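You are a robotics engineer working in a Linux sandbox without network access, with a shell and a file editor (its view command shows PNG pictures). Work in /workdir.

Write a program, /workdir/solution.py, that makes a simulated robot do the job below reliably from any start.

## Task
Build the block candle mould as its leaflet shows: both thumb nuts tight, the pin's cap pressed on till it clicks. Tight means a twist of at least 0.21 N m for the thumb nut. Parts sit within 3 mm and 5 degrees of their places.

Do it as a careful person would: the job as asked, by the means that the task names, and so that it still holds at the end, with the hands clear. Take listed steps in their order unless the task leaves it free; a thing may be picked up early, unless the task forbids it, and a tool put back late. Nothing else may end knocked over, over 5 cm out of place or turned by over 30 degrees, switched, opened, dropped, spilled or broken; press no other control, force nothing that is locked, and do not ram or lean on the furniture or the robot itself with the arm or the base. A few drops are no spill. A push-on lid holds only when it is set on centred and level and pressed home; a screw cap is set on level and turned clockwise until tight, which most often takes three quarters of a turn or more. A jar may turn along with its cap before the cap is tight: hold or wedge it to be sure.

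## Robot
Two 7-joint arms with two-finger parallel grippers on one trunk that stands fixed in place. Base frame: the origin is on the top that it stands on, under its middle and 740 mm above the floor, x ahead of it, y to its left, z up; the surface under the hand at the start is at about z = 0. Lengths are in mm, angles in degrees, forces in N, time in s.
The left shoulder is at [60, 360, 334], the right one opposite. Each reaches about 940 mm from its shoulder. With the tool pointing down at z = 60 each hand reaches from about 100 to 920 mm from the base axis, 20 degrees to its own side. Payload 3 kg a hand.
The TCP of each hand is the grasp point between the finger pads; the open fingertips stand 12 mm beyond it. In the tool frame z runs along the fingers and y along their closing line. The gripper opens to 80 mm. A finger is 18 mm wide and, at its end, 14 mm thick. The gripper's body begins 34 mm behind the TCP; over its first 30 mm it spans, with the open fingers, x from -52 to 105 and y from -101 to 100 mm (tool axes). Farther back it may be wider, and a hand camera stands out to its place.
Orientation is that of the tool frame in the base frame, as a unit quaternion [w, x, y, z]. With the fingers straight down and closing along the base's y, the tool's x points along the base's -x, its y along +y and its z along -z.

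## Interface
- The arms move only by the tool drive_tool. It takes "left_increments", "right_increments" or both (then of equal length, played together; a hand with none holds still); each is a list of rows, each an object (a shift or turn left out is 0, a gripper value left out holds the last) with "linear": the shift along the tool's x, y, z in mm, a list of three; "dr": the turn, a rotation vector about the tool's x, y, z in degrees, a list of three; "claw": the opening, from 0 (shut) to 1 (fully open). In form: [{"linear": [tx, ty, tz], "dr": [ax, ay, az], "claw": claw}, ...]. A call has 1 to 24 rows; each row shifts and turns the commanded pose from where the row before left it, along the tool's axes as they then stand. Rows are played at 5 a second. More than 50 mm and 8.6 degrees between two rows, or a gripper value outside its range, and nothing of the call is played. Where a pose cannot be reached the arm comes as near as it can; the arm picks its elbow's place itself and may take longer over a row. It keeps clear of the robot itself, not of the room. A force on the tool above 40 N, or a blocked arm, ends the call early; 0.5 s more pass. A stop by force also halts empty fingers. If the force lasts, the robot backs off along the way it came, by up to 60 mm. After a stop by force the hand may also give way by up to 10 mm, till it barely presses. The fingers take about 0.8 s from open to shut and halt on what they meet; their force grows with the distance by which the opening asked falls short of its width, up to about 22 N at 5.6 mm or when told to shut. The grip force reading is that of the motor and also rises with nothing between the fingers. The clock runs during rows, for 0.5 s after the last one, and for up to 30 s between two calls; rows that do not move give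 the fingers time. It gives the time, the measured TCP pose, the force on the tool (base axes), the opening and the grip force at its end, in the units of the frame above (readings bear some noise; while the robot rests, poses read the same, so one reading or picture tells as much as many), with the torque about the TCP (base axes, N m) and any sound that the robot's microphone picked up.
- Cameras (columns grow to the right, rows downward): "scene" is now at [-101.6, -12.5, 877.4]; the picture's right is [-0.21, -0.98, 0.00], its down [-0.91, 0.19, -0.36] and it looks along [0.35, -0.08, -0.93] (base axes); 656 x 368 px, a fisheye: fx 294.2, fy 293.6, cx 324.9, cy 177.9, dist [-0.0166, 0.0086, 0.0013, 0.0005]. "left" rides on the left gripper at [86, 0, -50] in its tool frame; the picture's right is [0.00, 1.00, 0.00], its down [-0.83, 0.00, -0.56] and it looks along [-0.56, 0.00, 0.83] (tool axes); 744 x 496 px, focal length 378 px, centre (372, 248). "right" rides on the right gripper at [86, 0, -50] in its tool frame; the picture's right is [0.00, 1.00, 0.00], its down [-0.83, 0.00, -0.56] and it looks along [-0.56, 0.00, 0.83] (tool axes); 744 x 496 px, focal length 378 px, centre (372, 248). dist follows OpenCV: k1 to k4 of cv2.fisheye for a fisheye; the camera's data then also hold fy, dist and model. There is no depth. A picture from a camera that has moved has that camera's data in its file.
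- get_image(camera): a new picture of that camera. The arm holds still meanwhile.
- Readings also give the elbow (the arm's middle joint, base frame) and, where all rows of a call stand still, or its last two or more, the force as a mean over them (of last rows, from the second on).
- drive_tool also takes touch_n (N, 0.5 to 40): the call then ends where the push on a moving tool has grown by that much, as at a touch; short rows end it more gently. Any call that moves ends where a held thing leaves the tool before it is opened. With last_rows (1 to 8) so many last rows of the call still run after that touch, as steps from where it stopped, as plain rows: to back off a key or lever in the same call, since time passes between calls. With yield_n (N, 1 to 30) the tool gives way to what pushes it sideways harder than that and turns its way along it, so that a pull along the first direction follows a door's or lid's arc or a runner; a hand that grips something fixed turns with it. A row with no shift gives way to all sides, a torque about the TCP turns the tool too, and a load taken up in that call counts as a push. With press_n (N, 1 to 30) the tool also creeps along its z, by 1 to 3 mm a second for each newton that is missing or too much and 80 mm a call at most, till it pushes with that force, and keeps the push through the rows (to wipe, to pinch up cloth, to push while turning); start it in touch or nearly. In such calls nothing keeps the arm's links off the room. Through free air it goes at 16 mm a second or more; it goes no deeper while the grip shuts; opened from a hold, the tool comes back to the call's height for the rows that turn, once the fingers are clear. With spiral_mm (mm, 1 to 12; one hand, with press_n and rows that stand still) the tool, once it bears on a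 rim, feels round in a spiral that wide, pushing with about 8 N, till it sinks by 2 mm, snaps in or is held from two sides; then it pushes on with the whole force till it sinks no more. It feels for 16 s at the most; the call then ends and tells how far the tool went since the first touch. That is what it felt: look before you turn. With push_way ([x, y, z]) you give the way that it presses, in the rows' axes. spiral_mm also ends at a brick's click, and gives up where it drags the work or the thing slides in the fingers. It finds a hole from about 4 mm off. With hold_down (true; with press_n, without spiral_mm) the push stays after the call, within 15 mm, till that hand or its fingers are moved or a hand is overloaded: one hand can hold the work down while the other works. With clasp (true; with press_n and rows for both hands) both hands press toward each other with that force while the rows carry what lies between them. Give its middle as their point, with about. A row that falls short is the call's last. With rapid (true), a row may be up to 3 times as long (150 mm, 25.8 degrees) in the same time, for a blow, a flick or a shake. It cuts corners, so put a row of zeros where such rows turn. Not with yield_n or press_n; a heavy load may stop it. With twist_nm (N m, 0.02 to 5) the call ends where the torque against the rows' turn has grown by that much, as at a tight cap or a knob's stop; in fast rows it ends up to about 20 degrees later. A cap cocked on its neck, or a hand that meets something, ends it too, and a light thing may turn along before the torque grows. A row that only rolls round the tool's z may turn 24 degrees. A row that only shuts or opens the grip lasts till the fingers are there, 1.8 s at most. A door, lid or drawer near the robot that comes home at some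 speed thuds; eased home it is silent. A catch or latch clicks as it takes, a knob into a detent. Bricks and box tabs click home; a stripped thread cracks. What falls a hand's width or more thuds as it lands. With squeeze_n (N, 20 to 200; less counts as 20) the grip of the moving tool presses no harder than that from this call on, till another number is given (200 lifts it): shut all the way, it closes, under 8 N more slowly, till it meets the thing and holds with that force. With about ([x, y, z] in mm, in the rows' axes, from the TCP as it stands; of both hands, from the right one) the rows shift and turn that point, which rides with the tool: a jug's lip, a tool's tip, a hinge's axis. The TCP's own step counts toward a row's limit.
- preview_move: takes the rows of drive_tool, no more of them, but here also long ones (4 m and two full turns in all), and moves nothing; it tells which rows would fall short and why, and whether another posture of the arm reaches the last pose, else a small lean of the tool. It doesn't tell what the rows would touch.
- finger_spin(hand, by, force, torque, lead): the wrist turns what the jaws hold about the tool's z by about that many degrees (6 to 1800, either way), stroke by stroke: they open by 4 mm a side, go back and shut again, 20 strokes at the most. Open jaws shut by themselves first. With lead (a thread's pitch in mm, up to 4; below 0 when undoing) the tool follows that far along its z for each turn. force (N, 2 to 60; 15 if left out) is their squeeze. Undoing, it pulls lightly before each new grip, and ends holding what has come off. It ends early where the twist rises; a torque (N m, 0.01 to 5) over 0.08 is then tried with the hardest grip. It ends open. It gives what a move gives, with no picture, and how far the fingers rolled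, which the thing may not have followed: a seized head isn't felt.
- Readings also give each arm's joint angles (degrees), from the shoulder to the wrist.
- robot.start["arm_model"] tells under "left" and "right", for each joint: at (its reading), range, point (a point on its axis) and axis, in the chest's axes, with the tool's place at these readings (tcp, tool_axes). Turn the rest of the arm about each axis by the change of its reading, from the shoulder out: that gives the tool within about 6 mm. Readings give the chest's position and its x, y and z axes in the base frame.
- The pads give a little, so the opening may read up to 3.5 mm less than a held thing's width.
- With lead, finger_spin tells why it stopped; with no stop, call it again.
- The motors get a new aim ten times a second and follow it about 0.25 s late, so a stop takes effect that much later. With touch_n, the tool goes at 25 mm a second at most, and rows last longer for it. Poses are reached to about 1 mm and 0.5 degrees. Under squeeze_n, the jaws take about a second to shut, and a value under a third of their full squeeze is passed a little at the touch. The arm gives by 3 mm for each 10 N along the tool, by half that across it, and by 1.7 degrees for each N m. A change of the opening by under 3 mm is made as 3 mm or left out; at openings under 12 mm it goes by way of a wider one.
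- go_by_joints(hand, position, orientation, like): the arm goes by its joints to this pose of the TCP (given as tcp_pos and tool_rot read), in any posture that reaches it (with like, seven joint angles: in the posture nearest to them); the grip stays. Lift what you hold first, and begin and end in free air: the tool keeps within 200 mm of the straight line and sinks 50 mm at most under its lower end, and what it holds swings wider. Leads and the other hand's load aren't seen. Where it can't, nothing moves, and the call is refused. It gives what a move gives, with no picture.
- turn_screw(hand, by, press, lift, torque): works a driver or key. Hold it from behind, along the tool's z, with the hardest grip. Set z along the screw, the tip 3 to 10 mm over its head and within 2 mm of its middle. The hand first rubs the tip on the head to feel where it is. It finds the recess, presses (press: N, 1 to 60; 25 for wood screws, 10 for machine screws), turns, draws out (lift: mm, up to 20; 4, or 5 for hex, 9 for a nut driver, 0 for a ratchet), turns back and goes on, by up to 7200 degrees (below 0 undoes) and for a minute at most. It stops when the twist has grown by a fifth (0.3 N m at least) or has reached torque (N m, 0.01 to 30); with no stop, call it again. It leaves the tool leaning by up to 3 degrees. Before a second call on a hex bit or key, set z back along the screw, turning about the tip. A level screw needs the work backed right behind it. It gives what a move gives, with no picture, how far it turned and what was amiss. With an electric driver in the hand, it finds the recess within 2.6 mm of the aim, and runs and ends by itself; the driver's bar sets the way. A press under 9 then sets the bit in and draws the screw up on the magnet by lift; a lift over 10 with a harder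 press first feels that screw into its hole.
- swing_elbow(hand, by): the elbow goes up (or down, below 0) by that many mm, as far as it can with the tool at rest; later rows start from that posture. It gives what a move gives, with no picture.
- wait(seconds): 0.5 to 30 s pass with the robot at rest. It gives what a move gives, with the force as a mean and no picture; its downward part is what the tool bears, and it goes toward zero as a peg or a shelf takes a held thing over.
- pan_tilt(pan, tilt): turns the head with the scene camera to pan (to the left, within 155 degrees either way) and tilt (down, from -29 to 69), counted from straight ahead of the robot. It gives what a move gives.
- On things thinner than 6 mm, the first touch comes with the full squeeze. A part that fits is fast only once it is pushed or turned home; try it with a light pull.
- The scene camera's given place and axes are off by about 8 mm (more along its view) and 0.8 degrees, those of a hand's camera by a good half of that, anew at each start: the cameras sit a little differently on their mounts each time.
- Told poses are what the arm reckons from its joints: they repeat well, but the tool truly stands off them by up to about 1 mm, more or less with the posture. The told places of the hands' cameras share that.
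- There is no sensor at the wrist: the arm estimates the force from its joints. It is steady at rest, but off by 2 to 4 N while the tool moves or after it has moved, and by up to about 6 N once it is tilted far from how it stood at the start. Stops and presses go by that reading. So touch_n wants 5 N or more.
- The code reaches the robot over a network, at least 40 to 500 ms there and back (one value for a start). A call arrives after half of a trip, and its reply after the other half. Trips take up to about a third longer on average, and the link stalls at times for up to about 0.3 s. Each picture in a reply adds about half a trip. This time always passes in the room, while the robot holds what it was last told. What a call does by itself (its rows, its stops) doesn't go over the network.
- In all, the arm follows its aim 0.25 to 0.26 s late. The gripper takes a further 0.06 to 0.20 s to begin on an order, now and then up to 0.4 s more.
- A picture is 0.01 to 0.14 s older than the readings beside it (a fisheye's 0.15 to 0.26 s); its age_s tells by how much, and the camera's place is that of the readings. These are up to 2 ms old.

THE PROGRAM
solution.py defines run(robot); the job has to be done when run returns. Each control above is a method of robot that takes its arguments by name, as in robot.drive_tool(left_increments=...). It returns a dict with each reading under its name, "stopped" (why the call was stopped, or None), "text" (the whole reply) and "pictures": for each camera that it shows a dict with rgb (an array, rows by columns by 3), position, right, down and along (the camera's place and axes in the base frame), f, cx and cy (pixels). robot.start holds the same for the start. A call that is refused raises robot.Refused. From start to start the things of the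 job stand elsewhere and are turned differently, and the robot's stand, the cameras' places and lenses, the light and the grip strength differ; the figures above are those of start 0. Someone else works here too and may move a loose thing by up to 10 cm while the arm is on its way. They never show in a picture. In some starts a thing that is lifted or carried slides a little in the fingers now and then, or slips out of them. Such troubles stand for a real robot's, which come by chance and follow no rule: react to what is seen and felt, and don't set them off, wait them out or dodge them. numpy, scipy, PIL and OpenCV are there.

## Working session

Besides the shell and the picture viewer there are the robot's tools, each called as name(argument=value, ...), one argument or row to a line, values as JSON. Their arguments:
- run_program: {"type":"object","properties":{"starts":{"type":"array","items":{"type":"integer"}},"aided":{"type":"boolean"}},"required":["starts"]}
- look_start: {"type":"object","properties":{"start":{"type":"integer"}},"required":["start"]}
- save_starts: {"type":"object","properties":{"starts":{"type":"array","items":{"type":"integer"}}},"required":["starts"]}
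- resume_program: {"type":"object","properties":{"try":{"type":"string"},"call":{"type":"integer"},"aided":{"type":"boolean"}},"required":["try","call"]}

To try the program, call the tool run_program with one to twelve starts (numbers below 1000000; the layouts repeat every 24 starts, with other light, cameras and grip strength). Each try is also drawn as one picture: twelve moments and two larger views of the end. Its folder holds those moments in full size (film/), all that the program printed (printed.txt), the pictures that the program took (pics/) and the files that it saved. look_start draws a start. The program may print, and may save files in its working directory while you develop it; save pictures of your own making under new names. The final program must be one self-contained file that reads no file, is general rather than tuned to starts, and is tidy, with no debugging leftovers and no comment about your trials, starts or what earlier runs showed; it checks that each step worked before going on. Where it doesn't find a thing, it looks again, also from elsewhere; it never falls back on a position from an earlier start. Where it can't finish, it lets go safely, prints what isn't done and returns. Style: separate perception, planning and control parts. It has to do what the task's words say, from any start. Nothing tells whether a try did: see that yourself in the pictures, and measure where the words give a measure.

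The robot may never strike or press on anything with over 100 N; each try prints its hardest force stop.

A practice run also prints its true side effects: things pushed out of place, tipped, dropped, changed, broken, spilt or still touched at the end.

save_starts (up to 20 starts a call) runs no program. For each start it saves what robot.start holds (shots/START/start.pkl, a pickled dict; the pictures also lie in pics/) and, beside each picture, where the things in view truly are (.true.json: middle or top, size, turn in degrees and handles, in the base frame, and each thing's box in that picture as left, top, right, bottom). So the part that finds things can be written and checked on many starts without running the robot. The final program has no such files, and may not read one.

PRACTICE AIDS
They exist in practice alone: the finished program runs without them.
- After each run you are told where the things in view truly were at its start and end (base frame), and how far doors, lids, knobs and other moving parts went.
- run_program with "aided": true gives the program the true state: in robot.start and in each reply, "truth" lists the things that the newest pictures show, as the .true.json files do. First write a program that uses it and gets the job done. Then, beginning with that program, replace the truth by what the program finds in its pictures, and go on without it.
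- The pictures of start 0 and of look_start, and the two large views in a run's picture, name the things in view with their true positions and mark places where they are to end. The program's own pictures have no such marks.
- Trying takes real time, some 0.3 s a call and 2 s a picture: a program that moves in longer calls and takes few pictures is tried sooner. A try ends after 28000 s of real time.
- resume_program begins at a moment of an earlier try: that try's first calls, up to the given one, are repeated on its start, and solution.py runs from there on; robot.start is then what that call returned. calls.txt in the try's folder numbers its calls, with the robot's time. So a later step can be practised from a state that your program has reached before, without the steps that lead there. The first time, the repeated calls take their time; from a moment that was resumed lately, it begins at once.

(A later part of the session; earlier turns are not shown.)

```bash
cd /workdir && cat src/60_control* src/70_lookout*
```

```text
# ================================================================================================
# Control
# ================================================================================================

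class Link:
    """The connection to the robot. It keeps the latest readings and counts the clicks that were heard."""

    def __init__(self, robot):
        self.robot, self.readings, self.clicks = robot, robot.start, 0

    def call(self, name, **arguments):
        try:
            reply = getattr(self.robot, name)(**arguments)
        except self.robot.Refused as refusal:
            raise Refusal(f'{name} was refused: {refusal}') from None
        if 'clock' in reply:
            self.readings = reply
        sounds = ' '.join(line for line in reply['text'].splitlines() if line.startswith('heard'))
        self.clicks += 'snap' in sounds or 'click' in sounds
        return reply


def camera_pose(picture):
    pose = shift(*picture['position'])
    pose[:3, :3] = Rotation.from_matrix(np.c_[picture['right'], picture['down'], picture['along']]).as_matrix()
    return pose


def tool_pose(readings, side):
    pose = shift(*readings[f'{side}_tcp_pos'])
    pose[:3, :3] = Rotation.from_quat(np.roll(readings[f'{side}_tool_rot'], -1)).as_matrix()
    return pose


def rows_through(poses):
    """The rows that take the tool from the first pose through the others."""
    steps = [as_step(inverse(start) @ end) for start, end in zip(poses, poses[1:])]
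    return [{'linear': step[:3].tolist(), 'dr': step[3:].tolist()} for step in steps]


def claw(opening):
    return {'claw': float(np.clip(opening / 80, 0, 1))}


class Arm:
    """One arm with its gripper and its camera."""

    def __init__(self, link, side, model, told_mount):
        self.link, self.side, self.model = link, side, model
        self.told_mount, self.mount, self.calibrated = told_mount, told_mount, False
        self.grip = None

    def reading(self, name):
        return np.array(self.link.readings[f'{self.side}_{name}'], float)

    @property
    def tool(self):
        return tool_pose(self.link.readings, self.side)

    @property
    def opening(self):
        return float(self.reading('gripper_width'))

    def look(self):
        """A new picture. The tool's turn is taken from the camera's axes, which are told more finely."""
        if self.has_lost_part:
            raise Trouble(f'the fingers of the {self.side} hand have closed to {self.opening:.0f} mm')
        picture = self.link.call('get_image', camera=self.side)['pictures'][self.side]
        tool = camera_pose(picture) @ inverse(self.told_mount)
        tool[:3, 3] = self.reading('tcp_pos')
        view = View(picture, tool, self.mount, self.opening)
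        return view if self.grip is None else self.grip.watch(view)

    @property
    def has_lost_part(self):
        return self.grip is not None and abs(self.opening - self.grip.opening) > min(3, self.grip.opening / 2)

    @property
    def load(self):
        """Points on the part in the hand, in the tool's frame, or None."""
        return self.grip and carry(self.grip.pose, self.grip.thing.kind.shape.skin[::5])

    def play(self, rows, **options):
        return self.link.call('drive_tool', **{f'{self.side}_increments': rows}, **options)

    def drive(self, poses, **options):
        """Moves the tool through poses, one to a row. Gives why it was stopped, or None."""
        rows = rows_through([self.tool, *poses])
        for first in range(0, len(rows), 24):
            stopped = self.play(rows[first:first + 24], **options)['stopped']
            if stopped:
                return stopped
        return None

    def can_reach(self, poses):
        rows = rows_through([self.tool, *poses])
        return 'fall short' not in self.link.call('preview_move', **{f'{self.side}_increments': rows})['text']

    def glide(self, goal, pace=12.0, **options):
        """Moves the tool in a straight line through free air and lets it come to rest."""
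        for _ in range(2):
            stopped = self.drive([*between(self.tool, goal, pace, 5), goal], **options)
            arrived = is_near(self.tool, goal, 2, 1.5)
            if stopped and not (arrived and 'touch_n' in options):
                raise (Bump if 'force' in stopped else Trouble)(f'the {self.side} hand was stopped: {stopped}')
            if arrived:
                return
        if not is_near(self.tool, goal, 4, 2.5):
            raise Shortfall(f'the {self.side} hand fell short of its aim')

    def approach(self, pose, points, within=0.35):
        """Comes down onto a pose, anew till some points of the tool's frame are plumb over their aims.

        The joints stick on short steps, so each correction is made on a way up and down again.
        """
        for _ in range(6):
            miss = np.linalg.norm((carry(self.tool, points) - carry(pose, points))[:, :2], axis=1).max()
            if miss <= within:
                break
            aim = self.tool @ nudge((1 if miss > 1 else 0.7) * as_step(inverse(self.tool) @ pose))
            self.drive([shift(z=height) @ aim for height in (3, 6, 4, 2, 0)])

    def lower(self, depth, pace=2.0, **options):
        """Moves the aim straight down, or up for a depth below 0. Gives why it was stopped, or None."""
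        return self.drive(between(self.tool, shift(z=-depth) @ self.tool, pace), **options)

    def sink(self, height, pace=2.0, **options):
        """Moves straight down to a height and eases off if it is held up. Gives how far above that it is."""
        stopped = self.lower(self.tool[2, 3] - height, pace, **options)
        short = self.tool[2, 3] - height
        if short > 1.5 and not stopped:
            self.lower(1 - short)
        return short

    def feel(self, reach, force):
        """Presses down and feels round in a spiral for a hole."""
        self.play([{}] * 2, press_n=force, spiral_mm=reach, push_way=(-self.tool[2, :3]).tolist())

    def press(self, height, force):
        """Presses down in short steps, no lower than a height, till something clicks, and eases off."""
        clicks, idle, aim = self.link.clicks, self.reading('wrist_force')[2], self.tool[2, 3]
        while self.link.clicks == clicks and self.reading('wrist_force')[2] - idle < force and aim > height - 25:
            aim -= 1.2
            if self.lower(1.2):
                return
            if self.tool[2, 3] < height:
                break
        self.lower(min(aim - self.tool[2, 3], 0), 4)

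    def haul(self, step):
        """Drags what the hand holds through a level step, so as not to bear down on it. Gives how far it went."""
        start, aim, grip, idle = self.tool, self.tool[:3, 3], self.opening, self.reading('wrist_force')[2]
        for _ in range(16):
            left = (step - (self.tool - start)[:3, 3]) * [1, 1, 0]
            if left @ unit(step) < 3 or self.opening < grip - 3:
                break
            rise = min((self.reading('wrist_force')[2] - idle) / 5, start[2, 3] + 1 - self.tool[2, 3])
            move = 5 * unit(left) + UP * np.clip(rise, -1, 1.5)
            stopped = self.drive(between(self.tool, shift(*move) @ self.tool, 2))
            aim = self.tool[:3, 3] if stopped else aim + move
        self.drive([shift(*self.tool[:3, 3] - aim) @ self.tool])
        return (self.tool - start)[:3, 3] * [1, 1, 0]

    def drag(self, step):
        """Bears lightly on what lies under the fingertips and slides it through a level step. Gives how far."""
        self.sink(self.tool[2, 3] - 12, touch_n=6)
        start = self.tool
        self.drive(between(start, shift(*step) @ start, 4), press_n=8, push_way=(-start[2, :3]).tolist())
        return (self.tool - start)[:3, 3] * [1, 1, 0]

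    def swing(self, posture):
        pose = self.model.frames(posture)[-1][0]
        quaternion = np.roll(Rotation.from_matrix(pose[:3, :3]).as_quat(), 1)
        reply = self.link.call('go_by_joints', hand=self.side, position=pose[:3, 3].tolist(),
                               orientation=quaternion.tolist(), like=posture.tolist())
        if reply['stopped']:
            raise Trouble(f'the {self.side} arm was stopped: {reply["stopped"]}')

    def open(self, opening):
        self.play([claw(opening), {}])

    def shut(self):
        self.open(0)


class Wrench:
    """Turns a nut clockwise with the hardest grip, stroke by stroke, from the pose that the hand has."""

    def __init__(self, arm, axis, opening):
        self.arm, self.axis, self.start, self.opening = arm, axis, arm.tool, opening

    def stroke(self, **options):
        """Grips, turns, lets go and turns back. Gives whether a twist ended the turn."""
        arm, poses = self.arm, stroke_poses(self.axis, self.start)
        poses = [shift(z=-down) @ pose for down, pose in zip(np.linspace(0, 0.7, len(poses)), poses)]
        if not is_near(arm.tool, self.start, 1.8, 2):
            arm.glide(self.start)
        stopped = arm.play([claw(0), *rows_through(poses)], **options)['stopped']
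        width, push = arm.opening, np.linalg.norm(arm.reading('wrist_force'))
        log('  stroke', options, stopped, width, round(push), round(yaw_of(self.start @ inverse(arm.tool))))
        if stopped:
            poses = [*stroke_poses(self.axis, self.start, yaw_of(self.start @ inverse(arm.tool)))[:-1], arm.tool]
        arm.play([claw(self.opening), *rows_through(poses[::-1])])
        if push > 22 or abs(width - 26.5) > 3:
            raise Trouble(f'the grip on a nut was {width:.0f} mm wide and pushed with {push:.0f} N')
        return bool(stopped)

    def tighten(self, gap, twist):
        """Runs the nut down through a gap and draws it on till the fingers slip. Gives whether it took the twist."""
        for _ in range(int((gap - 0.6) / LEAD * 360 / STROKE)):
            self.stroke()
        felt = []
        while len(felt) < 20 and sum(felt[-4:]) < 3:
            felt.append(self.stroke(twist_nm=twist))
        for _ in range(3):
            self.stroke()
        return sum(felt[-4:]) >= 3


class Pilot:
    """Takes the arms through free air and along routes. One arm works while the other is parked."""

    def __init__(self, arms, planner):
        self.arms, self.planner, self.working, self.route = arms, planner, arms['right'], None

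    def begin(self):
        for arm in self.arms.values():
            arm.glide(shift(-60, 0, max(400 - arm.tool[2, 3], 0)) @ arm.tool, pace=30)
        self.arms['left'].swing(PARKED['left'])

    def park(self):
        self.travel(self.working, PARKED[self.working.side])

    def travel(self, arm, posture):
        if self.working is not arm:
            self.park()
            self.working = arm
        start = arm.reading('joint angles')
        way = self.planner.way(arm.side, start, posture, arm.load)
        if way is None:
            raise Refusal(f'there is no free way for the {arm.side} arm')
        for end in way:
            for stage in np.linspace(start, end, int(np.abs(end - start)[:6].max() / 70) + 2)[1:]:
                self.swing(arm, start, stage)
                start = stage

    def swing(self, arm, start, end, splits=2):
        """A swing by the joints. One that the robot refuses is made in halves."""
        try:
            arm.swing(end)
        except Refusal:
            if not splits:
                raise
            self.swing(arm, start, (start + end) / 2, splits - 1)
            self.swing(arm, (start + end) / 2, end, splits - 1)

    def enter(self, route):
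        """Goes to a route's gate and has the robot check the way down from there and up again."""
        arm, way = self.arms[route.side], [route.above, route.lifted, route.work, *route.stroke[::-4][::-1]]
        try:
            self.travel(arm, route.posture)
            arm.play([{}])
            if not arm.can_reach([*way, *way[-2::-1], route.gate]):
                raise Refusal(f'the {arm.side} arm would fall short on its way down')
        except Refusal:
            self.planner.refused.append(route)
            raise
        self.route = route

    def leave(self, until='gate'):
        """Goes straight up and then back along the route that was entered, if any."""
        arm, route = self.working, self.route
        if route is not None:
            stages = [(shift(z=route.lifted[2, 3] - arm.tool[2, 3]) @ arm.tool, 6), (route.above, 12)]
            for goal, pace in stages + [(route.gate, 20)] * (until == 'gate'):
                if goal is route.gate or arm.tool[2, 3] < goal[2, 3] - 3:
                    with contextlib.suppress(Shortfall):
                        arm.glide(goal, pace)
            if until == 'gate':
                self.route = None


# Points on the table for pictures from above, each with the yaw of the hand; the later rounds look from elsewhere.
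OVERVIEWS = (((350, -430, 0), (350, -60, 0)), ((270, -560, -40), (260, -150, 30)), ((300, -330, 25), (380, -620, 0)))
# Yaws and pitches of the hand for pictures from near by.
SIDES = ((0, 34), (70, 12), (-70, 12), (0, 55), (0, 8), (140, 30), (70, 34), (-70, 34), (-120, 30))
LOOSE = ((BASE, 1), (RACK, 1), (FRAME, 1), (BAR, 1), (PAD, 1), (NUT, 2), (CAP, 1))
UNCALIBRATED = (7, 7, 5, 1, 1, 2)  # how far off a camera may show a thing before its place on the hand is known


def slacks(thing):
    """How far off its place a thing may seem to stand if it was left alone, and how far if it was nudged."""
    yaw = np.degrees(0.3 / thing.kind.girth) if thing.kind.period else 0.01
    if thing.fallen:
        return np.array([0.8, 0.8, 0.8, 0.7, 0.7, yaw]), np.array([2, 2, 2, 2, 2, 3 * yaw])
    if thing.on is None:
        return np.array([1, 1, 0.8, 0.05, 0.05, yaw]), np.array([4, 4, 1.2, 0.1, 0.1, 10 * yaw])
    lean = 1.5 if thing.kind is PIN else 0.4
    return np.array([0.6, 0.6, 0.4, lean, lean, yaw]), np.array([1.5, 1.5, 2.5, 3, 3, 3 * yaw])


class Lookout:
    """Takes pictures and keeps the scene up to date."""

    def __init__(self, scene, planner, pilot):
        self.scene, self.planner, self.pilot = scene, planner, pilot

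    def look_at(self, arm, target, distance, yaw, pitch):
        """A picture of a point from so far away, or None where the arm can't go there."""
        pose = shift(*target) @ turn(z=yaw) @ FINGERS_DOWN @ turn(y=pitch)
        pose = pose @ shift(*-carry(arm.told_mount, [0, 0, distance]))
        clutter = self.scene.clutter()
        postures, strain = self.planner.stances(arm.side, pose, clutter)
        if not len(postures) or strain[0] > 4 or (arm.grip and clutter.distance(carry(pose, arm.load)).min() < 25):
            return None
        try:
            self.pilot.travel(arm, postures[0])
        except Refusal:
            return None
        arm.play([{}])
        return arm.look()

    def overview(self, places):
        views = [self.look_at(self.pilot.arms['right'], (x, y, 0), 600, yaw, 34) for x, y, yaw in places]
        return list(filter(None, views))

    def views_around(self, arm, target):
        """Pictures of a point from near by, from one side after another."""
        for yaw, pitch in SIDES:
            view = self.look_at(arm, target, 400, bearing(arm.model.shoulder, target) + yaw, pitch)
            if view:
                yield view

    def calibrate(self, arm, thing):
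        """Finds where the arm's camera truly sits, from pictures of a large thing from many sides."""
        shape, blockers, views, poses = thing.kind.shape, self.scene.blockers(thing), [], []
        for view in self.views_around(arm, carry(thing.pose, [0, 0, 20])):
            seen = track([view], shape, thing.pose, UNCALIBRATED, blockers)
            if seen.support > 0.6:
                views.append(view)
                poses.append(seen.pose)
        mount, scatter = true_mount(views, poses) if len(views) > 3 else (None, np.inf)
        log('calibrated', arm.side, len(views), round(scatter, 2), as_step(inverse(arm.told_mount) @ mount).round(2) if mount is not None else '')
        if scatter > 1:
            raise Trouble(f'the {arm.side} camera has too few pictures that agree on the {thing.kind.name}')
        arm.mount, arm.calibrated = mount, True
        for view in views:
            view.mount = arm.mount
        pose = track(views, shape, thing.pose, UNCALIBRATED, blockers).pose
        log('  at', as_step(pose).round(2))
        thing.put(levelled(pose, 0))

    def survey(self):
        """Calibrates the right camera and finds all the things of the job."""
        arm, views = self.pilot.arms['right'], []
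        for places in OVERVIEWS:
            views += self.overview(places)
            if not arm.calibrated:
                seen = best_of(seen for view in views for seen in Table([view]).find(BASE, ()))
                if seen.support < 0.6:
                    continue
                self.scene.things = [Thing(BASE, seen.pose)]
                try:
                    self.calibrate(arm, self.scene.things[0])
                except Trouble as trouble:
                    print(f'Trouble: {trouble}.')
                    self.scene.things, views = [], []
                    continue
                for view in views:
                    view.mount = arm.mount
            self.scene.table = Table(views)
            for kind, count in LOOSE:
                for _ in range(count - len(self.scene.all_of(kind))):
                    self.discover(kind)
            if not self.missing():
                self.note_surroundings()
                return
        raise Impasse(f'no picture shows the {" or the ".join(self.missing())}')

    def missing(self):
        return [kind.name for kind, count in LOOSE if len(self.scene.all_of(kind)) < count]

    def search(self, kind):
        """The pose of a thing that lies on the table clear of the known things, or None."""
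        known, berth = Clutter(self.scene.placed), min(kind.shape.corners[:, :2].max() + 8, 25)
        seen = best_of(seen for seen in self.scene.table.find(kind, self.scene.blockers())
                       if known.distance(seen.pose[:3, 3] + 10 * UP) > berth)
        log('search', kind.name, as_step(seen.pose).round(1), round(seen.support, 2))
        return levelled(seen.pose, kind.rest[2, 3]) if seen.support > 0.45 else None

    def discover(self, kind):
        pose = self.search(kind)
        if pose is not None:
            thing, views = Thing(kind, pose), self.scene.table.views
            self.scene.things.append(thing)
            for slot in rack_slots(thing) if kind is RACK else ():
                rivals = [other for other in rack_slots(thing) if np.allclose(other.place, slot.place)]
                if slot.kind is max(rivals, key=lambda other: paint_merit(views, other.kind, other.pose)[0]).kind:
                    self.scene.things.append(Thing(slot.kind, slot.place, thing))

    def note_surroundings(self):
        """Adds what the arms must keep clear of: the frame's rest, the leaflets and any other things."""
        scene, table = self.scene, self.scene.table
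        frame, bar = scene.all_of(FRAME)[0].pose, scene.all_of(BAR)[0].pose
        side = np.sign(carry(inverse(frame), bar[:3, 3])[1])
        scene.things.append(Thing(REST, upright(*carry(frame, [0, 26 * side, 0])[:2], 0, yaw_of(frame))))
        back = table.covered[table.covered[:, 0] > 430]
        back = back[table.room(back - [18, 0, 0]) > 0]
        for seen in table.find(LEAFLET, scene.blockers(), back, (-102, -78)):
            others = scene.all_of(LEAFLET)
            if len(others) < 2 and all(apart(seen.pose, other.pose) > 400 for other in others):
                scene.things.append(Thing(LEAFLET, seen.pose))
                log('leaflet', seen.pose[:3, 3].round(), round(yaw_of(seen.pose)), round(seen.support, 2))
        scene.strangers = table.strangers(scene.clutter())

    def follow(self, views, thing):
        """Corrects a thing's pose by some pictures. Gives whether they show it, or None if it is out of sight."""
        seen, moved = find_again(views, thing.kind.shape, thing.anchor, *slacks(thing), self.scene.blockers(thing))
        if seen.points < 20:
            return None
        if seen.support < (0.4 if thing.on or thing.fallen else 0.55):
            return False
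        if moved:
            log('  MOVED', thing.kind.name, as_step(inverse(thing.anchor) @ seen.pose))
            sunk = shift(z=thing.anchor[2, 3] - seen.pose[2, 3]) @ seen.pose
            thing.put(sunk if thing.on or thing.fallen else levelled(sunk, sunk[2, 3]), thing.on)
        thing.drift = inverse(thing.anchor) @ seen.pose
        return True

    def confirm(self, views, *things):
        """Follows some things, each after what it stands on. The latest picture has to show them, too."""
        for thing in dict.fromkeys(other for thing in things for other in (thing.on, thing) if other):
            if self.follow(views, thing) is False or (len(views) > 1 and not self.shows(views[-1], thing)):
                thing.astray = True
                raise Trouble(f'the {thing.kind.name} is not seen where it should be')

    def shows(self, view, thing):
        blockers = self.scene.blockers(thing)
        seen = fit([view], thing.kind.shape, thing.pose, thing.pose, slacks(thing)[0], blockers, (2, 1.5))
        return seen.points < 20 or seen.support > 0.35

    def gauge(self, views, part, place, most):
        """How high a part stands over a place on its stud, from nothing up to the most."""
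        seen = track(views, part.kind.shape, shift(z=most / 2) @ place, np.array([0.4, 0.4, most / 3, 0.1, 0.1, 0.01]),
                     self.scene.blockers(part))
        if seen.support < 0.4:
            part.astray = True
            raise Trouble(f'the {part.kind.name} is not seen on its stud')
        part.put(seen.pose, part.on)
        log('  gauge', round(seen.pose[2, 3] - place[2, 3], 2))
        return seen.pose[2, 3] - place[2, 3]

    def look_round(self, seats):
        """Looks at the whole table again, and from near by for each thing that is astray."""
        scene, views = self.scene, self.overview(OVERVIEWS[0])
        if views:
            scene.table = Table(views)
            for thing in scene.things:
                if thing.on is None and thing.kind not in (LEAFLET, REST) and not thing.astray:
                    thing.astray = self.follow(views, thing) is False
        for thing in scene.things:
            if thing.astray:
                self.hunt(thing, seats)

    def likely_places(self, thing):
        """A thing's last place, a place where the pictures from above show its like, and places all round."""
        yield thing.middle[:2]
        pose = None if thing.kind in RACKED else self.search(thing.kind)
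        if pose is not None:
            yield pose[:2, 3]
        yield from thing.middle[:2] + ring(250, 6)

    def hunt(self, thing, seats):
        """Looks for a thing from near by, at one place after another, till it is sure. Checks on its neighbours."""
        best, best_views = best_of([]), []
        for place in self.likely_places(thing):
            middle = np.r_[np.clip(place, [130, -680], [480, 280]), 0]
            views = list(itertools.islice(self.views_around(self.pilot.arms['right'], middle), 4))
            if len(views) > 1:
                for large in self.scene.placed:
                    if large.kind in (BASE, RACK) and apart(large.pose, shift(*middle)) < 200:
                        self.follow(views, large)
                seen = self.seek(views, thing, middle, seats)
                if seen.support > best.support:
                    best, best_views = seen, views
            if best.support > 0.62:
                break
        if not self.settle(thing, best):
            raise Impasse(f'no picture shows the {thing.kind.name} any more')
        for other in self.scene.placed:
            if other.on and apart(other.pose, thing.pose) < 150 and self.follow(best_views, other) is False:
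                other.astray = True
                self.settle(other, self.seek(best_views, other, np.r_[other.middle[:2], 0], seats))
                other.astray = False

    def seek(self, views, thing, middle, seats):
        """The best sighting of a thing: at its last place, in a seat or slot, or lying anyhow near a point."""
        scene, kind, blockers = self.scene, thing.kind, self.scene.blockers()
        load = [(part.kind.shape, part.place) for part in scene.things if part.on is thing]
        shape = kind.shape.joined(load) if load else kind.shape
        homes = [thing] + [Thing(kind, shift(z=height) @ seat.place, seat.on)
                           for seat in scene.vacant(kind) + scene.vacant(kind, seats)
                           if apart(seat.pose, shift(*middle)) < 180 for height in np.arange(0, seat.depth, 8)]

        def judged(seen, on=None):
            seen = credit(views, kind, seen, 0 if on else 0.3)
            return Sighting(seen.pose, (seen.support + 0.05 * bool(on)) * (not scene.is_taken(kind, seen.pose)),
                            seen.points, on)

        found = [judged(track(views, shape, home.anchor, slacks(home)[1], blockers), home.on) for home in homes]
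        if all(seen.support < (0.75 if seen.on else 0.8) for seen in found):
            ground = Ground(middle, scene.blockers(*scene.all_of(LEAFLET)))
            for seen in ground.find(views, kind, shape, yaw_of(thing.pose), blockers):
                found.append(judged(seen))
                if found[-1].support > 0.8 and kind.steepest < 180:
                    break
        seen = fullest(kind, found)  # dev
        log('  SEEK', kind.name, as_step(seen.pose).round(1), round(seen.support, 2), seen.on and seen.on.kind.name, sorted(round(float(s.support), 2) for s in found)[-4:])
        return fullest(kind, found)

    @staticmethod
    def settle(thing, seen):
        """Takes a sighting for a thing's new place, if it is good enough. Gives whether it was."""
        if seen.support < 0.48:
            return False
        pose = seen.pose
        if seen.on is None and tilt_of(pose) < (12 if thing.kind.steepest == 180 and pose[2, 3] < 2.5 else 3):
            pose = levelled(pose, pose[2, 3] * (pose[2, 3] > 2.5))
        expected = thing.middle
        thing.put(pose, seen.on)
        thing.astray = False
        print(f'The {thing.kind.name} is found {np.linalg.norm((thing.middle - expected)[:2]):.0f} mm',
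              f'from where it was thought to be, tilted by {tilt_of(pose):.0f} degrees.')
        return True
```

```bash
cd /workdir && cat src/20_kit* src/10_geom*
```

```text
# ================================================================================================
# The kit
# ================================================================================================

class Shape:
    """The edges that a camera can see of a thing, and boxes that fill it."""

    def __init__(self, spacing, *solids):
        self.spacing = spacing
        self.solids = np.array(solids)
        self.skin = np.concatenate([box_skin(solid, max(5.0, spacing)) for solid in solids])
        self.corners = np.concatenate([box_skin(solid, 999) for solid in solids])
        self.edges = np.zeros((0, 4, 3))  # a point, the edge's way, and the normals of its two faces
        self.rods, self.domes = [], []

    def line(self, start, end, face, other_face):
        start, way = np.array(start, float), np.subtract(end, start)
        count = max(1, round(np.linalg.norm(way) / self.spacing) - 1)
        samples = [[start + way * (k + 1) / (count + 1), unit(way), face, other_face]
                   for k in range(count)]
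        self.edges = np.concatenate([self.edges, samples])
        return self

    def rim(self, outline, z, up=1, hole=False):
        """The border of a face that looks up or down; outlines run anticlockwise."""
        for start, end in zip(outline, np.roll(outline, -1, axis=0)):
            side = [0, 0, up] if hole else np.cross([*unit(end - start), 0], [0, 0, 1])
            self.line([*start, z], [*end, z], [0, 0, up], side)
        return self

    def prism(self, outline, low, high):
        ways = np.c_[unit(np.roll(outline, -1, axis=0) - outline), np.zeros(len(outline))]
        for corner, before, after in zip(outline, np.roll(ways, 1, axis=0), ways):
            if np.cross(before, after)[2] > 0:
                self.line([*corner, low], [*corner, high], *np.cross([before, after], [0, 0, 1]))
        return self.rim(outline, high).rim(outline, low, up=-1)

    def bore(self, outline, low, high):
        return self.rim(outline, high, hole=True).rim(outline, low, up=-1, hole=True)

    def dome(self, radius, top, fillet):
        """The rounded upper border of a round thing, which shows only as its outline."""
        self.domes.append((radius - fillet, top - fillet, fillet))
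        return self

    def rod(self, radius, low, high, x=0.0):
        self.rods.append((radius, low, high, x))
        return self

    def joined(self, parts):
        """This shape with others on it, which are given with their places, turned by quarter turns."""
        whole = copy.copy(self)
        for shape, place in parts:
            edges = shape.edges @ place[:3, :3].T
            edges[:, 0] += place[:3, 3]
            whole.edges = np.concatenate([whole.edges, edges[::3]])
            whole.solids = np.concatenate([whole.solids, np.sort(carry(place, shape.solids), axis=1)])
        return whole

    def seen_from(self, eye):
        """Points on the edges that face an eye, and the edges' ways there."""
        facing = np.einsum('nk,nfk->nf', unit(eye - self.edges[:, 0]), self.edges[:, 2:]).max(axis=1)
        seen = [self.edges[facing > 0.12, :2]]
        for radius, low, high, x in self.rods:
            off = eye[:2] - [x, 0]
            if np.linalg.norm(off) > 2 * radius:
                heights = np.linspace(low, high, round((high - low) / self.spacing) + 2)[1:-1]
                for side in (1, -1):
                    angle = np.arctan2(off[1], off[0]) + side * np.arccos(radius / np.linalg.norm(off))
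                    seen.append([[[x + radius * np.cos(angle), radius * np.sin(angle), z], [0, 0, 1]]
                                 for z in heights])
        for radius, z, fillet in self.domes:
            sight = eye - z * UP
            axes = np.linalg.svd(sight[None])[2][1:]
            normals = ring(1, 180) @ axes
            normals += np.outer(radius * np.linalg.norm(normals[:, :2], axis=1) + fillet, sight) / (sight @ sight)
            loop = (radius * unit(normals * [1, 1, 0]) + fillet * unit(normals) + z * UP)[np.r_[:180, 0]]
            run = np.r_[0, np.linalg.norm(np.diff(loop @ axes.T, axis=0), axis=1).cumsum()]
            marks = np.linspace(0, run[-1], 40 if radius > 3 else 16, endpoint=False)
            points = np.transpose([np.interp(marks, run, values) for values in loop.T])
            ways = unit(np.roll(points, -1, axis=0) - np.roll(points, 1, axis=0))
            seen.append(np.stack([points, ways], axis=1)[points[:, 2] > z + 0.05 * fillet])
        return np.concatenate(seen).transpose(1, 0, 2)


def level_spots(outline, z):
    return np.c_[outline, np.full(len(outline), z)]


def axis_spots(low, high):
    return np.outer(np.linspace(low, high, 6), [0, 0, 1])


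BASE_TOP, POST_TOP, BAR_TOP, STUD_TIP, STUD_X, SOCKET_AT = 21.0, 107.0, 125.0, 138.0, 78.0, 36.0
THREAD, LEAD = 6.5, 1.0  # how far a nut is screwed down from where it drops to, and how far with each turn
SOCKETS = rectangle(SOCKET_AT, SOCKET_AT)


def base_shape():
    studs = [solid for x in (-STUD_X, STUD_X)
             for solid in drum(6, (BASE_TOP, POST_TOP), x) + drum(3, (POST_TOP, STUD_TIP), x)]
    shape = Shape(3.0, box(95, 56, (0, BASE_TOP)), *studs).prism(rectangle(95, 56), 0, BASE_TOP)
    shape.rim(rectangle(24, 24), BASE_TOP, hole=True)
    for x, y in SOCKETS:
        shape.rim(rectangle(9.5, 9.5, x, y), BASE_TOP, hole=True)
    for x in (-STUD_X, STUD_X):
        shape.rod(6, BASE_TOP, POST_TOP, x).rod(3, POST_TOP + 2, STUD_TIP - 2, x)
    return shape


def post_shape():
    side = np.array([(-9, -9), (-2.5, -9), (-2.5, -5), (2.5, -5), (2.5, -9)])
    outline = np.concatenate([side @ turn(z=90 * k)[:2, :2].T for k in range(4)])
    ribs = [box(x, y, (0, 100)) for x in ((-9, -2.5), (2.5, 9)) for y in ((-9, -2.5), (2.5, 9))]
    shape = Shape(5.0, box(5, 5, (0, 100)), *ribs).prism(outline, 0, 100)
    shape.spacing = 1.3
    return shape.rim(outline, 100).rim(outline, 0, up=-1)


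def wall_shape():
    shape = Shape(4.0, box(30.5, 2, (0, 86))).prism(rectangle(30.5, 2), 0, 86)
    shape.spacing = 1.0
    for x in (-30.5, 30.5):
        for z, up in ((0, -1), (86, 1)):
            shape.line([x, -2, z], [x, 2, z], [0, 0, up], [np.sign(x), 0, 0])
    return shape


def frame_shape():
    half = np.array([(-47, -47), (47, -47), (47, -13), (90, -13), (90, 13), (47, 13)])
    rails = [box(*spans, (0, 10)) for rail in ((-47, -29), (29, 47))
             for spans in ((47, rail), (rail, 47))]
    shape = Shape(3.0, *rails, box((47, 90), 13, (0, 10)), box((-90, -47), 13, (0, 10)))
    shape.prism(np.r_[half, -half], 0, 10).prism(rectangle(29, 29)[::-1], 0, 10)
    return shape.bore(ring(3.75, 12, STUD_X), 0, 10).bore(ring(3.75, 12, -STUD_X), 0, 10)


def bar_shape():
    shape = Shape(3.0, box(90, 9, (0, 8))).prism(rectangle(90, 9), 0, 8).bore(ring(3.3, 12), 0, 8)
    return shape.bore(ring(3.75, 12, STUD_X), 0, 8).bore(ring(3.75, 12, -STUD_X), 0, 8)


def nut_shape():
    shape = Shape(2.0, *drum(13.8, (4, 14)), box(4.8, 4.8, (0, 4))).bore(ring(3.1, 12), 0, 14).rim(ring(13.8, 36), 14)
    return shape.rod(13.8, 4, 14).rim(ring(13.8, 36), 4, up=-1).rod(6.8, 0, 4).rim(ring(6.8, 18), 0, up=-1)


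def rack_shape():
    shape = Shape(5.0, box(73.3, 126.2, (0, 18))).prism(rectangle(73.3, 126.2), 0, 18)
    for x, y in rectangle(25, 25, -26.5, 78.5):
        shape.rim(rectangle(10, 10, x, y), 18, hole=True)
    return shape.rim(ring(11.4, 24, 50.4, 78.5), 18, hole=True)


@dataclass(eq=False)
class Hold:
    """A way to hold a part: the tool's pose in the part's frame, and the width between the fingers."""
    pose: np.ndarray
    width: float
    cost: float = 0.0
    rough: bool = False  # good only for moving the part to a better spot


def tip_depth(pitch):
    """How far the fingertips of a leaning hand reach below its grasp point."""
    return 12 * np.cos(np.radians(pitch)) + 9 * np.sin(np.radians(abs(pitch)))


def holds(width, floor, places, yaws, pitches=(0, 12, -12, 25, -25, 38, -38, 50), cost=0.0):
    """Holds whose fingertips reach down to a floor, at places (x, y) of the part turned by yaws."""
    return [Hold(turn(z=yaw) @ shift(x, y, floor + tip_depth(pitch)) @ FINGERS_DOWN @ turn(y=pitch),
                 width, cost + abs(pitch) / 12 + 0.3 * rank)
            for (rank, (x, y)), yaw, pitch in itertools.product(enumerate(places), yaws, pitches)]


def presses(floor, pitches):
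    """Poses of the shut fingers with their tips, or the lower edge of these, at a height over the origin."""
    edges = np.sign(pitches) * (12 * np.sin(np.radians(np.abs(pitches))) - 9 * np.cos(np.radians(pitches)))
    return [hold for pitch, x in zip(pitches, edges) for hold in holds(0, floor, [(x, 0)], ALL_ROUND, [pitch])]


def rough_holds(width, rim, yaws, cost=4.0):
    """Holds on the near side of a low part by a leaning hand, whose fingertips reach just past a rim."""
    leans = ((-12, 2, 11.3), (-18, 2, 12.3), (-24, 2, 13.1), (46, 2, 11.1), (51, 6, 9))  # pitch, floor, reach
    return [Hold(hold.pose, width, cost + floor / 4 + 4 / bite, True)
            for (pitch, floor, reach), bite in itertools.product(leans, (6, 2))
            for hold in holds(width, floor, [(np.sign(pitch) * (rim + reach - bite), 0)], yaws, [pitch])]


@dataclass(eq=False)
class Kind:
    """One sort of thing. Its frame has the origin under its middle and z up, as it is built in."""
    name: str
    shape: Shape
    paint: str
    spots: np.ndarray  # points inside it, where a camera sees its paint
    period: float = 180.0  # the turn about z after which it looks the same
    rest: np.ndarray = field(default_factory=shift)  # how it is laid out on the table
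    steepest: float = 0.0  # how far from upright it can be once it has fallen
    reversible: bool = False  # whether it is the same upside down
    holds: list = field(default_factory=list)

    @property
    def height(self):
        return self.shape.corners[:, 2].max()

    @property
    def girth(self):
        """How far it reaches out from its axis."""
        return np.linalg.norm(self.shape.corners[:, :2], axis=1).max()

    @property
    def flips(self):
        return [shift(), shift(z=self.height) @ turn(x=180)][:1 + self.reversible]

    @property
    def twins(self):
        """The turns that leave it looking the same."""
        return [flip @ turn(z=yaw) for flip in self.flips for yaw in np.arange(0, 360, self.period or 22.5)]


BASE = Kind('base', base_shape(), 'metal', level_spots(np.r_[[(0, 0)], rectangle(88, 49)], 18))
RACK = Kind('rack', rack_shape(), 'wood', period=360.0,
            spots=level_spots(np.r_[[(30, 0)], rectangle(45, 118, 20), rectangle(18, 40, 45)], 16))
LEAFLET = Kind('leaflet', Shape(12.0, box(210, (0, 4), (0, 297))).prism(rectangle(210, 2, 0, 2), 0, 297),
               'paper', np.array([(x, 2, 6) for x in (0, -200, -100, 100, 200)]), 360.0, turn(x=-27))
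REST = Kind('rest', Shape(5.0, box(42, 75, (0, 12))), 'wood', np.zeros((0, 3)))
PAD = Kind('pad', Shape(2.0, box(23, 23, (0, 14))).prism(rectangle(23, 23), 0, 14)
           .rim(ring(11, 24), 14, hole=True), 'pink', level_spots(ring(17, 8), 12), 90.0, steepest=180)
PIN = Kind('pin', Shape(3.0, *drum(2, (0, 118)), *drum(10, (0, 5))).rod(2, 6, 117)
           .rim(ring(10, 24), 5).rim(ring(10, 24), 0, up=-1).dome(2, 118, 0.5),
           'metal', axis_spots(5, 110), 0.0, steepest=120)
POST = Kind('post', post_shape(), 'metal', axis_spots(25, 95), 90.0, steepest=90, reversible=True)
WALL, WALL_SPOTS = wall_shape(), np.array([(x, 0, z) for z in (50, 80) for x in (0, -20, 20)])
FLUTED_WALL = Kind('fluted wall', WALL, 'teal', WALL_SPOTS, steepest=90, reversible=True)
SMOOTH_WALL = Kind('smooth wall', WALL, 'amber', WALL_SPOTS, steepest=90, reversible=True)
FRAME = Kind('frame', frame_shape(), 'black',
             level_spots(np.r_[ring(38, 4), rectangle(38, 38), [(62, 0), (-62, 0)]], 8),
             rest=shift(z=12), steepest=25)
BAR = Kind('bar', bar_shape(), 'red', level_spots([(x, 0) for x in (12, -12, 45, -45, 66, -66)], 6),
           rest=shift(z=12), steepest=25)
NUT = Kind('nut', nut_shape(), 'brass', level_spots(ring(8.5, 6), 12), 0.0, steepest=180)
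CAP = Kind('cap', Shape(1.5, *drum(9, (0, 14))).rim(ring(9, 36), 0, up=-1).rod(9, 0, 12)
           .dome(9, 15, 3), 'black', level_spots(np.r_[[(0, 0)], ring(4, 5)], 8), 0.0, steepest=180)
RACKED = (PIN, POST, FLUTED_WALL, SMOOTH_WALL)

HALVES, QUARTERS, ALL_ROUND = (0, 180), (0, 90, 180, 270), np.arange(0, 360, 22.5)
PAD.holds = holds(46, 5.5, [(0, 0), (-15, 0), (15, 0)], QUARTERS, (0, 15, -15, 30, -30, -38, 50))
PAD.holds += [hold for skew in (0, 10, -10, 20, -20) for hold in
              rough_holds(46 + abs(skew) / 2, 19 - abs(skew) / 3, np.add(QUARTERS, skew), 4 + abs(skew) / 8)]
PIN.holds = holds(4, 98, [(0, 0)], ALL_ROUND)
POST.holds = holds(18, 77, [(0, 0)], QUARTERS)
FLUTED_WALL.holds = SMOOTH_WALL.holds = holds(61, 71, [(0, 0)], (90, 270)) + holds(4, 71, [(0, 0)], HALVES, cost=8)
FRAME.holds = holds(18, 1, [(17, 38), (17, -38), (-17, 38), (-17, -38)], HALVES) + holds(
    26, 1, [(60, 0), (-60, 0)], HALVES)
BAR.holds = holds(18, 1, [(-14, 0), (14, 0), (-45, 0), (45, 0)], HALVES)
NUT.holds = holds(27.5, 3, [(0, 0)], ALL_ROUND) + rough_holds(27.5, 0, np.arange(0, 360, 11.25))
CAP.holds = holds(18, 2, [(0, 0)], ALL_ROUND) + rough_holds(18, 0, np.arange(0, 360, 11.25))
# The base is taken by the web between two sockets, with a corner of each fingertip in one of them.
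BASE.holds = [hold for pitch in (40, -28) for hold in holds(50, 14.5, [(np.sign(pitch) * 38, 0)], (90, 270), [pitch])]
CAP_PUSHES, DRAGS = presses(19, (0, 20, -20, 35, -35)), presses(4, (0, 18, -18, 35, 47))


@dataclass(eq=False)
class Seat:
    """Where a part belongs on another, and through what depth it is guided on its way down."""
    kind: Kind
    place: np.ndarray
    depth: float
    on: object = None
    drops: tuple = (0,)  # the heights above its place at which it may be let go
    guides: list = field(default_factory=list)  # the seats of the parts whose tops lead it in
    tilt: float = None  # for a spot on the table where a fallen part is tipped over: the tilt that it is to end at
    part: object = None  # what sits in it
    fast: bool = False  # whether that is screwed tight or has clicked home

    @property
    def pose(self):
        return self.place if self.on is None else self.on.pose @ self.place

    @property
    def mouth(self):
        """Its pose, moved as far as the tops of its guides stand off their own places."""
        if not self.guides:
            return self.pose
        tops = [[0, 0, guide.kind.height] for guide in self.guides]
        due = np.array([carry(guide.pose, top) for guide, top in zip(self.guides, tops)])[:, :2] @ [1, 1j]
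        seen = np.array([carry(guide.part.pose, top) for guide, top in zip(self.guides, tops)])[:, :2] @ [1, 1j]
        off = (seen - due).mean()
        yaw = np.angle((seen[-1] - seen[0]) * np.conj(due[-1] - due[0]), deg=True) if len(due) > 1 else 0
        return shift(off.real, off.imag) @ self.pose @ turn(z=yaw)

    @property
    def done(self):
        return self.part is not None and (self.fast or self.kind not in (NUT, CAP))

    def misfit(self, thing):
        """How far off this seat a thing is, as a share of what is allowed."""
        off = inverse(self.pose) @ thing.pose
        if self.kind is NUT:
            off[2, 3] = max(off[2, 3], 0)
        return max(np.linalg.norm(off[:3, 3]) / (3.8 if self.kind is CAP else 2.8), tilt_of(off) / 4)


def leaflet_steps(base):
    """The seats of the leaflet's steps 2 to 9, in their order."""
    pad = Seat(PAD, shift(z=17), 4, base, drops=(0, 1))
    pin = Seat(PIN, shift(z=26), 5, base, guides=[pad])
    posts = [Seat(POST, shift(x, y, 7), 14, base) for x, y in SOCKETS]
    walls = [Seat(kind, turn(z=90 * k) @ shift(0, -SOCKET_AT, BASE_TOP), POST_TOP - BASE_TOP, base,
                  drops=(17, 22, 28), guides=[posts[k], posts[(k + 1) % 4]])
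             for kind, k in ((FLUTED_WALL, 1), (FLUTED_WALL, 3), (SMOOTH_WALL, 0), (SMOOTH_WALL, 2))]
    return [pad, pin, *posts, *walls, Seat(FRAME, shift(z=POST_TOP), 31, base),
            Seat(BAR, shift(z=117), 27, base, guides=[pin]),
            *(Seat(NUT, shift(x, 0, BAR_TOP + THREAD), 6.5, base) for x in (-STUD_X, STUD_X)),
            Seat(CAP, shift(z=136), 8, base, guides=[pin])]


def rack_slots(rack):
    """The rack's slots; either kind of wall may stand in those of the walls."""
    return [Seat(PIN, shift(50.4, 78.5, 5), 13, rack),
            *(Seat(POST, shift(x, y, 5), 13, rack) for x, y in rectangle(25, 25, -26.5, 78.5)),
            *(Seat(kind, shift(-26.5, 3.5 - 38 * k, 5), 13, rack)
              for k in range(4) for kind in (FLUTED_WALL, SMOOTH_WALL))]


@dataclass(eq=False)
class Thing:
    """A thing in the room. Its place is counted from what it stands on, and moves with that."""
    kind: Kind
    place: np.ndarray
    on: object = None
    drift: np.ndarray = field(default_factory=shift)  # how far off its place the latest pictures show it
    astray: bool = False  # whether it has to be looked for

    @property
    def anchor(self):
        return self.place if self.on is None else self.on.pose @ self.place

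    @property
    def pose(self):
        return self.anchor @ self.drift

    @property
    def middle(self):
        return carry(self.pose, [0, 0, self.kind.height / 2])

    @property
    def fallen(self):
        return self.on is None and tilt_of(self.place) > 1

    @property
    def overturned(self):
        """Whether it is a low part that lies on its side or on its head."""
        return self.kind.steepest == 180 and tilt_of(self.pose) > 45

    def ground(self):
        """Lays a fallen thing on the table, where the pictures show it a hair over or under that."""
        lowest = carry(self.pose, self.kind.shape.skin)[:, 2].min()
        if self.fallen and lowest < 1.5:
            self.put(shift(z=-lowest) @ self.pose)

    def put(self, pose, on=None):
        self.place, self.on, self.drift = pose if on is None else inverse(on.pose) @ pose, on, shift()


def hand_solids(opening):
    """Boxes that fill the gripper and its camera, in the tool frame; the first six are the fingers."""
    fingers = [box(half, np.sort(side * (opening / 2 + np.array(out))), span) for side in (1, -1)
               for half, out, span in ((9, (0, 14), (-10, 12)), (10.5, (0, 21), (-22, -10)),
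                                       (10.5, (0, 27), (-35, -22)))]
    return np.array([*fingers, box(22, 101, (-103, -34)), box((-52, -22), 16, (-76, -38)),
                     box((76, 117), 14, (-80, -41)), box((22, 100), 14, (-103, -66)),
                     box(30, 98, (-150, -103)), box(45, 45, (-170, -100))])
"""Builds the block candle mould as its leaflet shows.

The file has five parts: geometry, the kit, perception, planning and control, and then the job.
Lengths are in mm and angles in degrees; poses are 4 x 4 matrices in the robot's base frame.
"""
import contextlib
import copy
import itertools
from collections import Counter
from dataclasses import dataclass, field

import cv2
import numpy as np
from scipy.optimize import least_squares
from scipy.spatial import cKDTree
from scipy.spatial.transform import Rotation


class Trouble(Exception):
    """A step did not work; the text says what was seen or felt."""
    weight = 1.0  # how much it counts toward giving the step up
    blame = 0  # how much it counts against the route that the hand was on


class Refusal(Trouble):
    """The robot would not carry out a motion; nothing has moved."""
    weight = 0.0


class Shortfall(Trouble):
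    """A hand did not get to its aim, though nothing stopped it."""
    blame = 1


class Bump(Trouble):
    """A hand met something on its way."""
    blame = 3


class NoWay(Trouble):
    """The planner finds no way to do a step."""
    weight = 3.0


class Impasse(Exception):
    """The job can't be finished; the text says why."""


class GivenUp(Impasse):
    """A step has been tried too often."""


# ================================================================================================
# Geometry
# ================================================================================================

def shift(x=0.0, y=0.0, z=0.0):
    pose = np.eye(4)
    pose[:3, 3] = x, y, z
    return pose


def turn(x=0.0, y=0.0, z=0.0):
    """The turn about the rotation vector (x, y, z)."""
    pose = np.eye(4)
    pose[:3, :3] = cv2.Rodrigues(np.radians([float(x), float(y), float(z)]))[0]
    return pose


def upright(x, y, z=0.0, yaw=0.0):
    return shift(x, y, z) @ turn(z=yaw)


def nudge(step):
    """The pose of six numbers: a shift, then a rotation vector."""
    return shift(*step[:3]) @ turn(*step[3:6])


def as_step(pose):
    return np.r_[pose[:3, 3], Rotation.from_matrix(pose[:3, :3]).as_rotvec(degrees=True)]


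def inverse(pose):
    return np.linalg.inv(pose)


def between(start, end, length, angle=8.0):
    """Poses in equal steps on the straight way from one pose to another, without the first."""
    step = as_step(inverse(start) @ end)
    count = int(np.ceil(max(np.linalg.norm(step[:3]) / length, np.linalg.norm(step[3:]) / angle, 1e-6)))
    return [start @ nudge(step * (k + 1) / count) for k in range(count)]


def carry(pose, points):
    return np.asarray(points, float) @ pose[:3, :3].T + pose[:3, 3]


def yaw_of(pose):
    return float(np.degrees(np.arctan2(pose[1, 0], pose[0, 0])))


def tilt_of(pose):
    return float(np.degrees(np.arccos(np.clip(pose[2, 2], -1, 1))))


def turned_like(pose, yaw):
    """A pose turned on the spot about the upright."""
    return upright(*pose[:3, 3], yaw) @ shift(*-pose[:3, 3]) @ pose


def levelled(pose, z):
    return upright(*pose[:2, 3], z, yaw_of(pose))


def apart(first, second):
    """The level distance between two poses."""
    return float(np.linalg.norm(first[:2, 3] - second[:2, 3]))


def bearing(start, end):
    return float(np.degrees(np.arctan2(end[1] - start[1], end[0] - start[0])))


def is_near(first, second, length, angle):
    step = as_step(inverse(first) @ second)
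    return np.linalg.norm(step[:3]) <= length and np.linalg.norm(step[3:]) <= angle


def unit(vectors):
    return vectors / np.maximum(np.linalg.norm(vectors, axis=-1, keepdims=True), 1e-9)


def box(x, y, z):
    """A box from its three (low, high) spans; a single number is a half width."""
    return np.array([(-span, span) if np.isscalar(span) else span for span in (x, y, z)], float).T


def drum(radius, span, x=0.0):
    """Boxes that about fill an upright cylinder from within."""
    halves = [radius * np.array([np.cos(angle), np.sin(angle)])
              for angle in np.radians([45] if radius < 4 else [17, 45, 73])]
    return [box((x - along, x + along), across, span) for along, across in halves]


def box_distance(points, boxes):
    """Signed distances of points (..., 3) from each of the boxes: (..., number of boxes)."""
    boxes = np.asarray(boxes)
    out = np.maximum(boxes[:, 0] - points[..., None, :], points[..., None, :] - boxes[:, 1])
    return np.linalg.norm(np.maximum(out, 0), axis=-1) + np.minimum(out.max(axis=-1), 0)


def box_skin(solid, spacing):
    """Points on the faces of a box."""
    axes = [np.linspace(low, high, int(np.ceil((high - low) / spacing)) + 1) for low, high in solid.T]
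    grid = np.stack(np.meshgrid(*axes), -1).reshape(-1, 3)
    return grid[((grid == solid[0]) | (grid == solid[1])).any(axis=1)]


def rectangle(half_x, half_y, x=0.0, y=0.0):
    return np.array([[-1, -1], [1, -1], [1, 1], [-1, 1]]) * [half_x, half_y] + [x, y]


def ring(radius, sides, x=0.0, y=0.0):
    angles = np.arange(sides) * 2 * np.pi / sides
    return np.c_[x + radius * np.cos(angles), y + radius * np.sin(angles)]


UP = np.array([0.0, 0.0, 1.0])
FINGERS_DOWN = np.diag([-1.0, 1.0, -1.0, 1.0])
```

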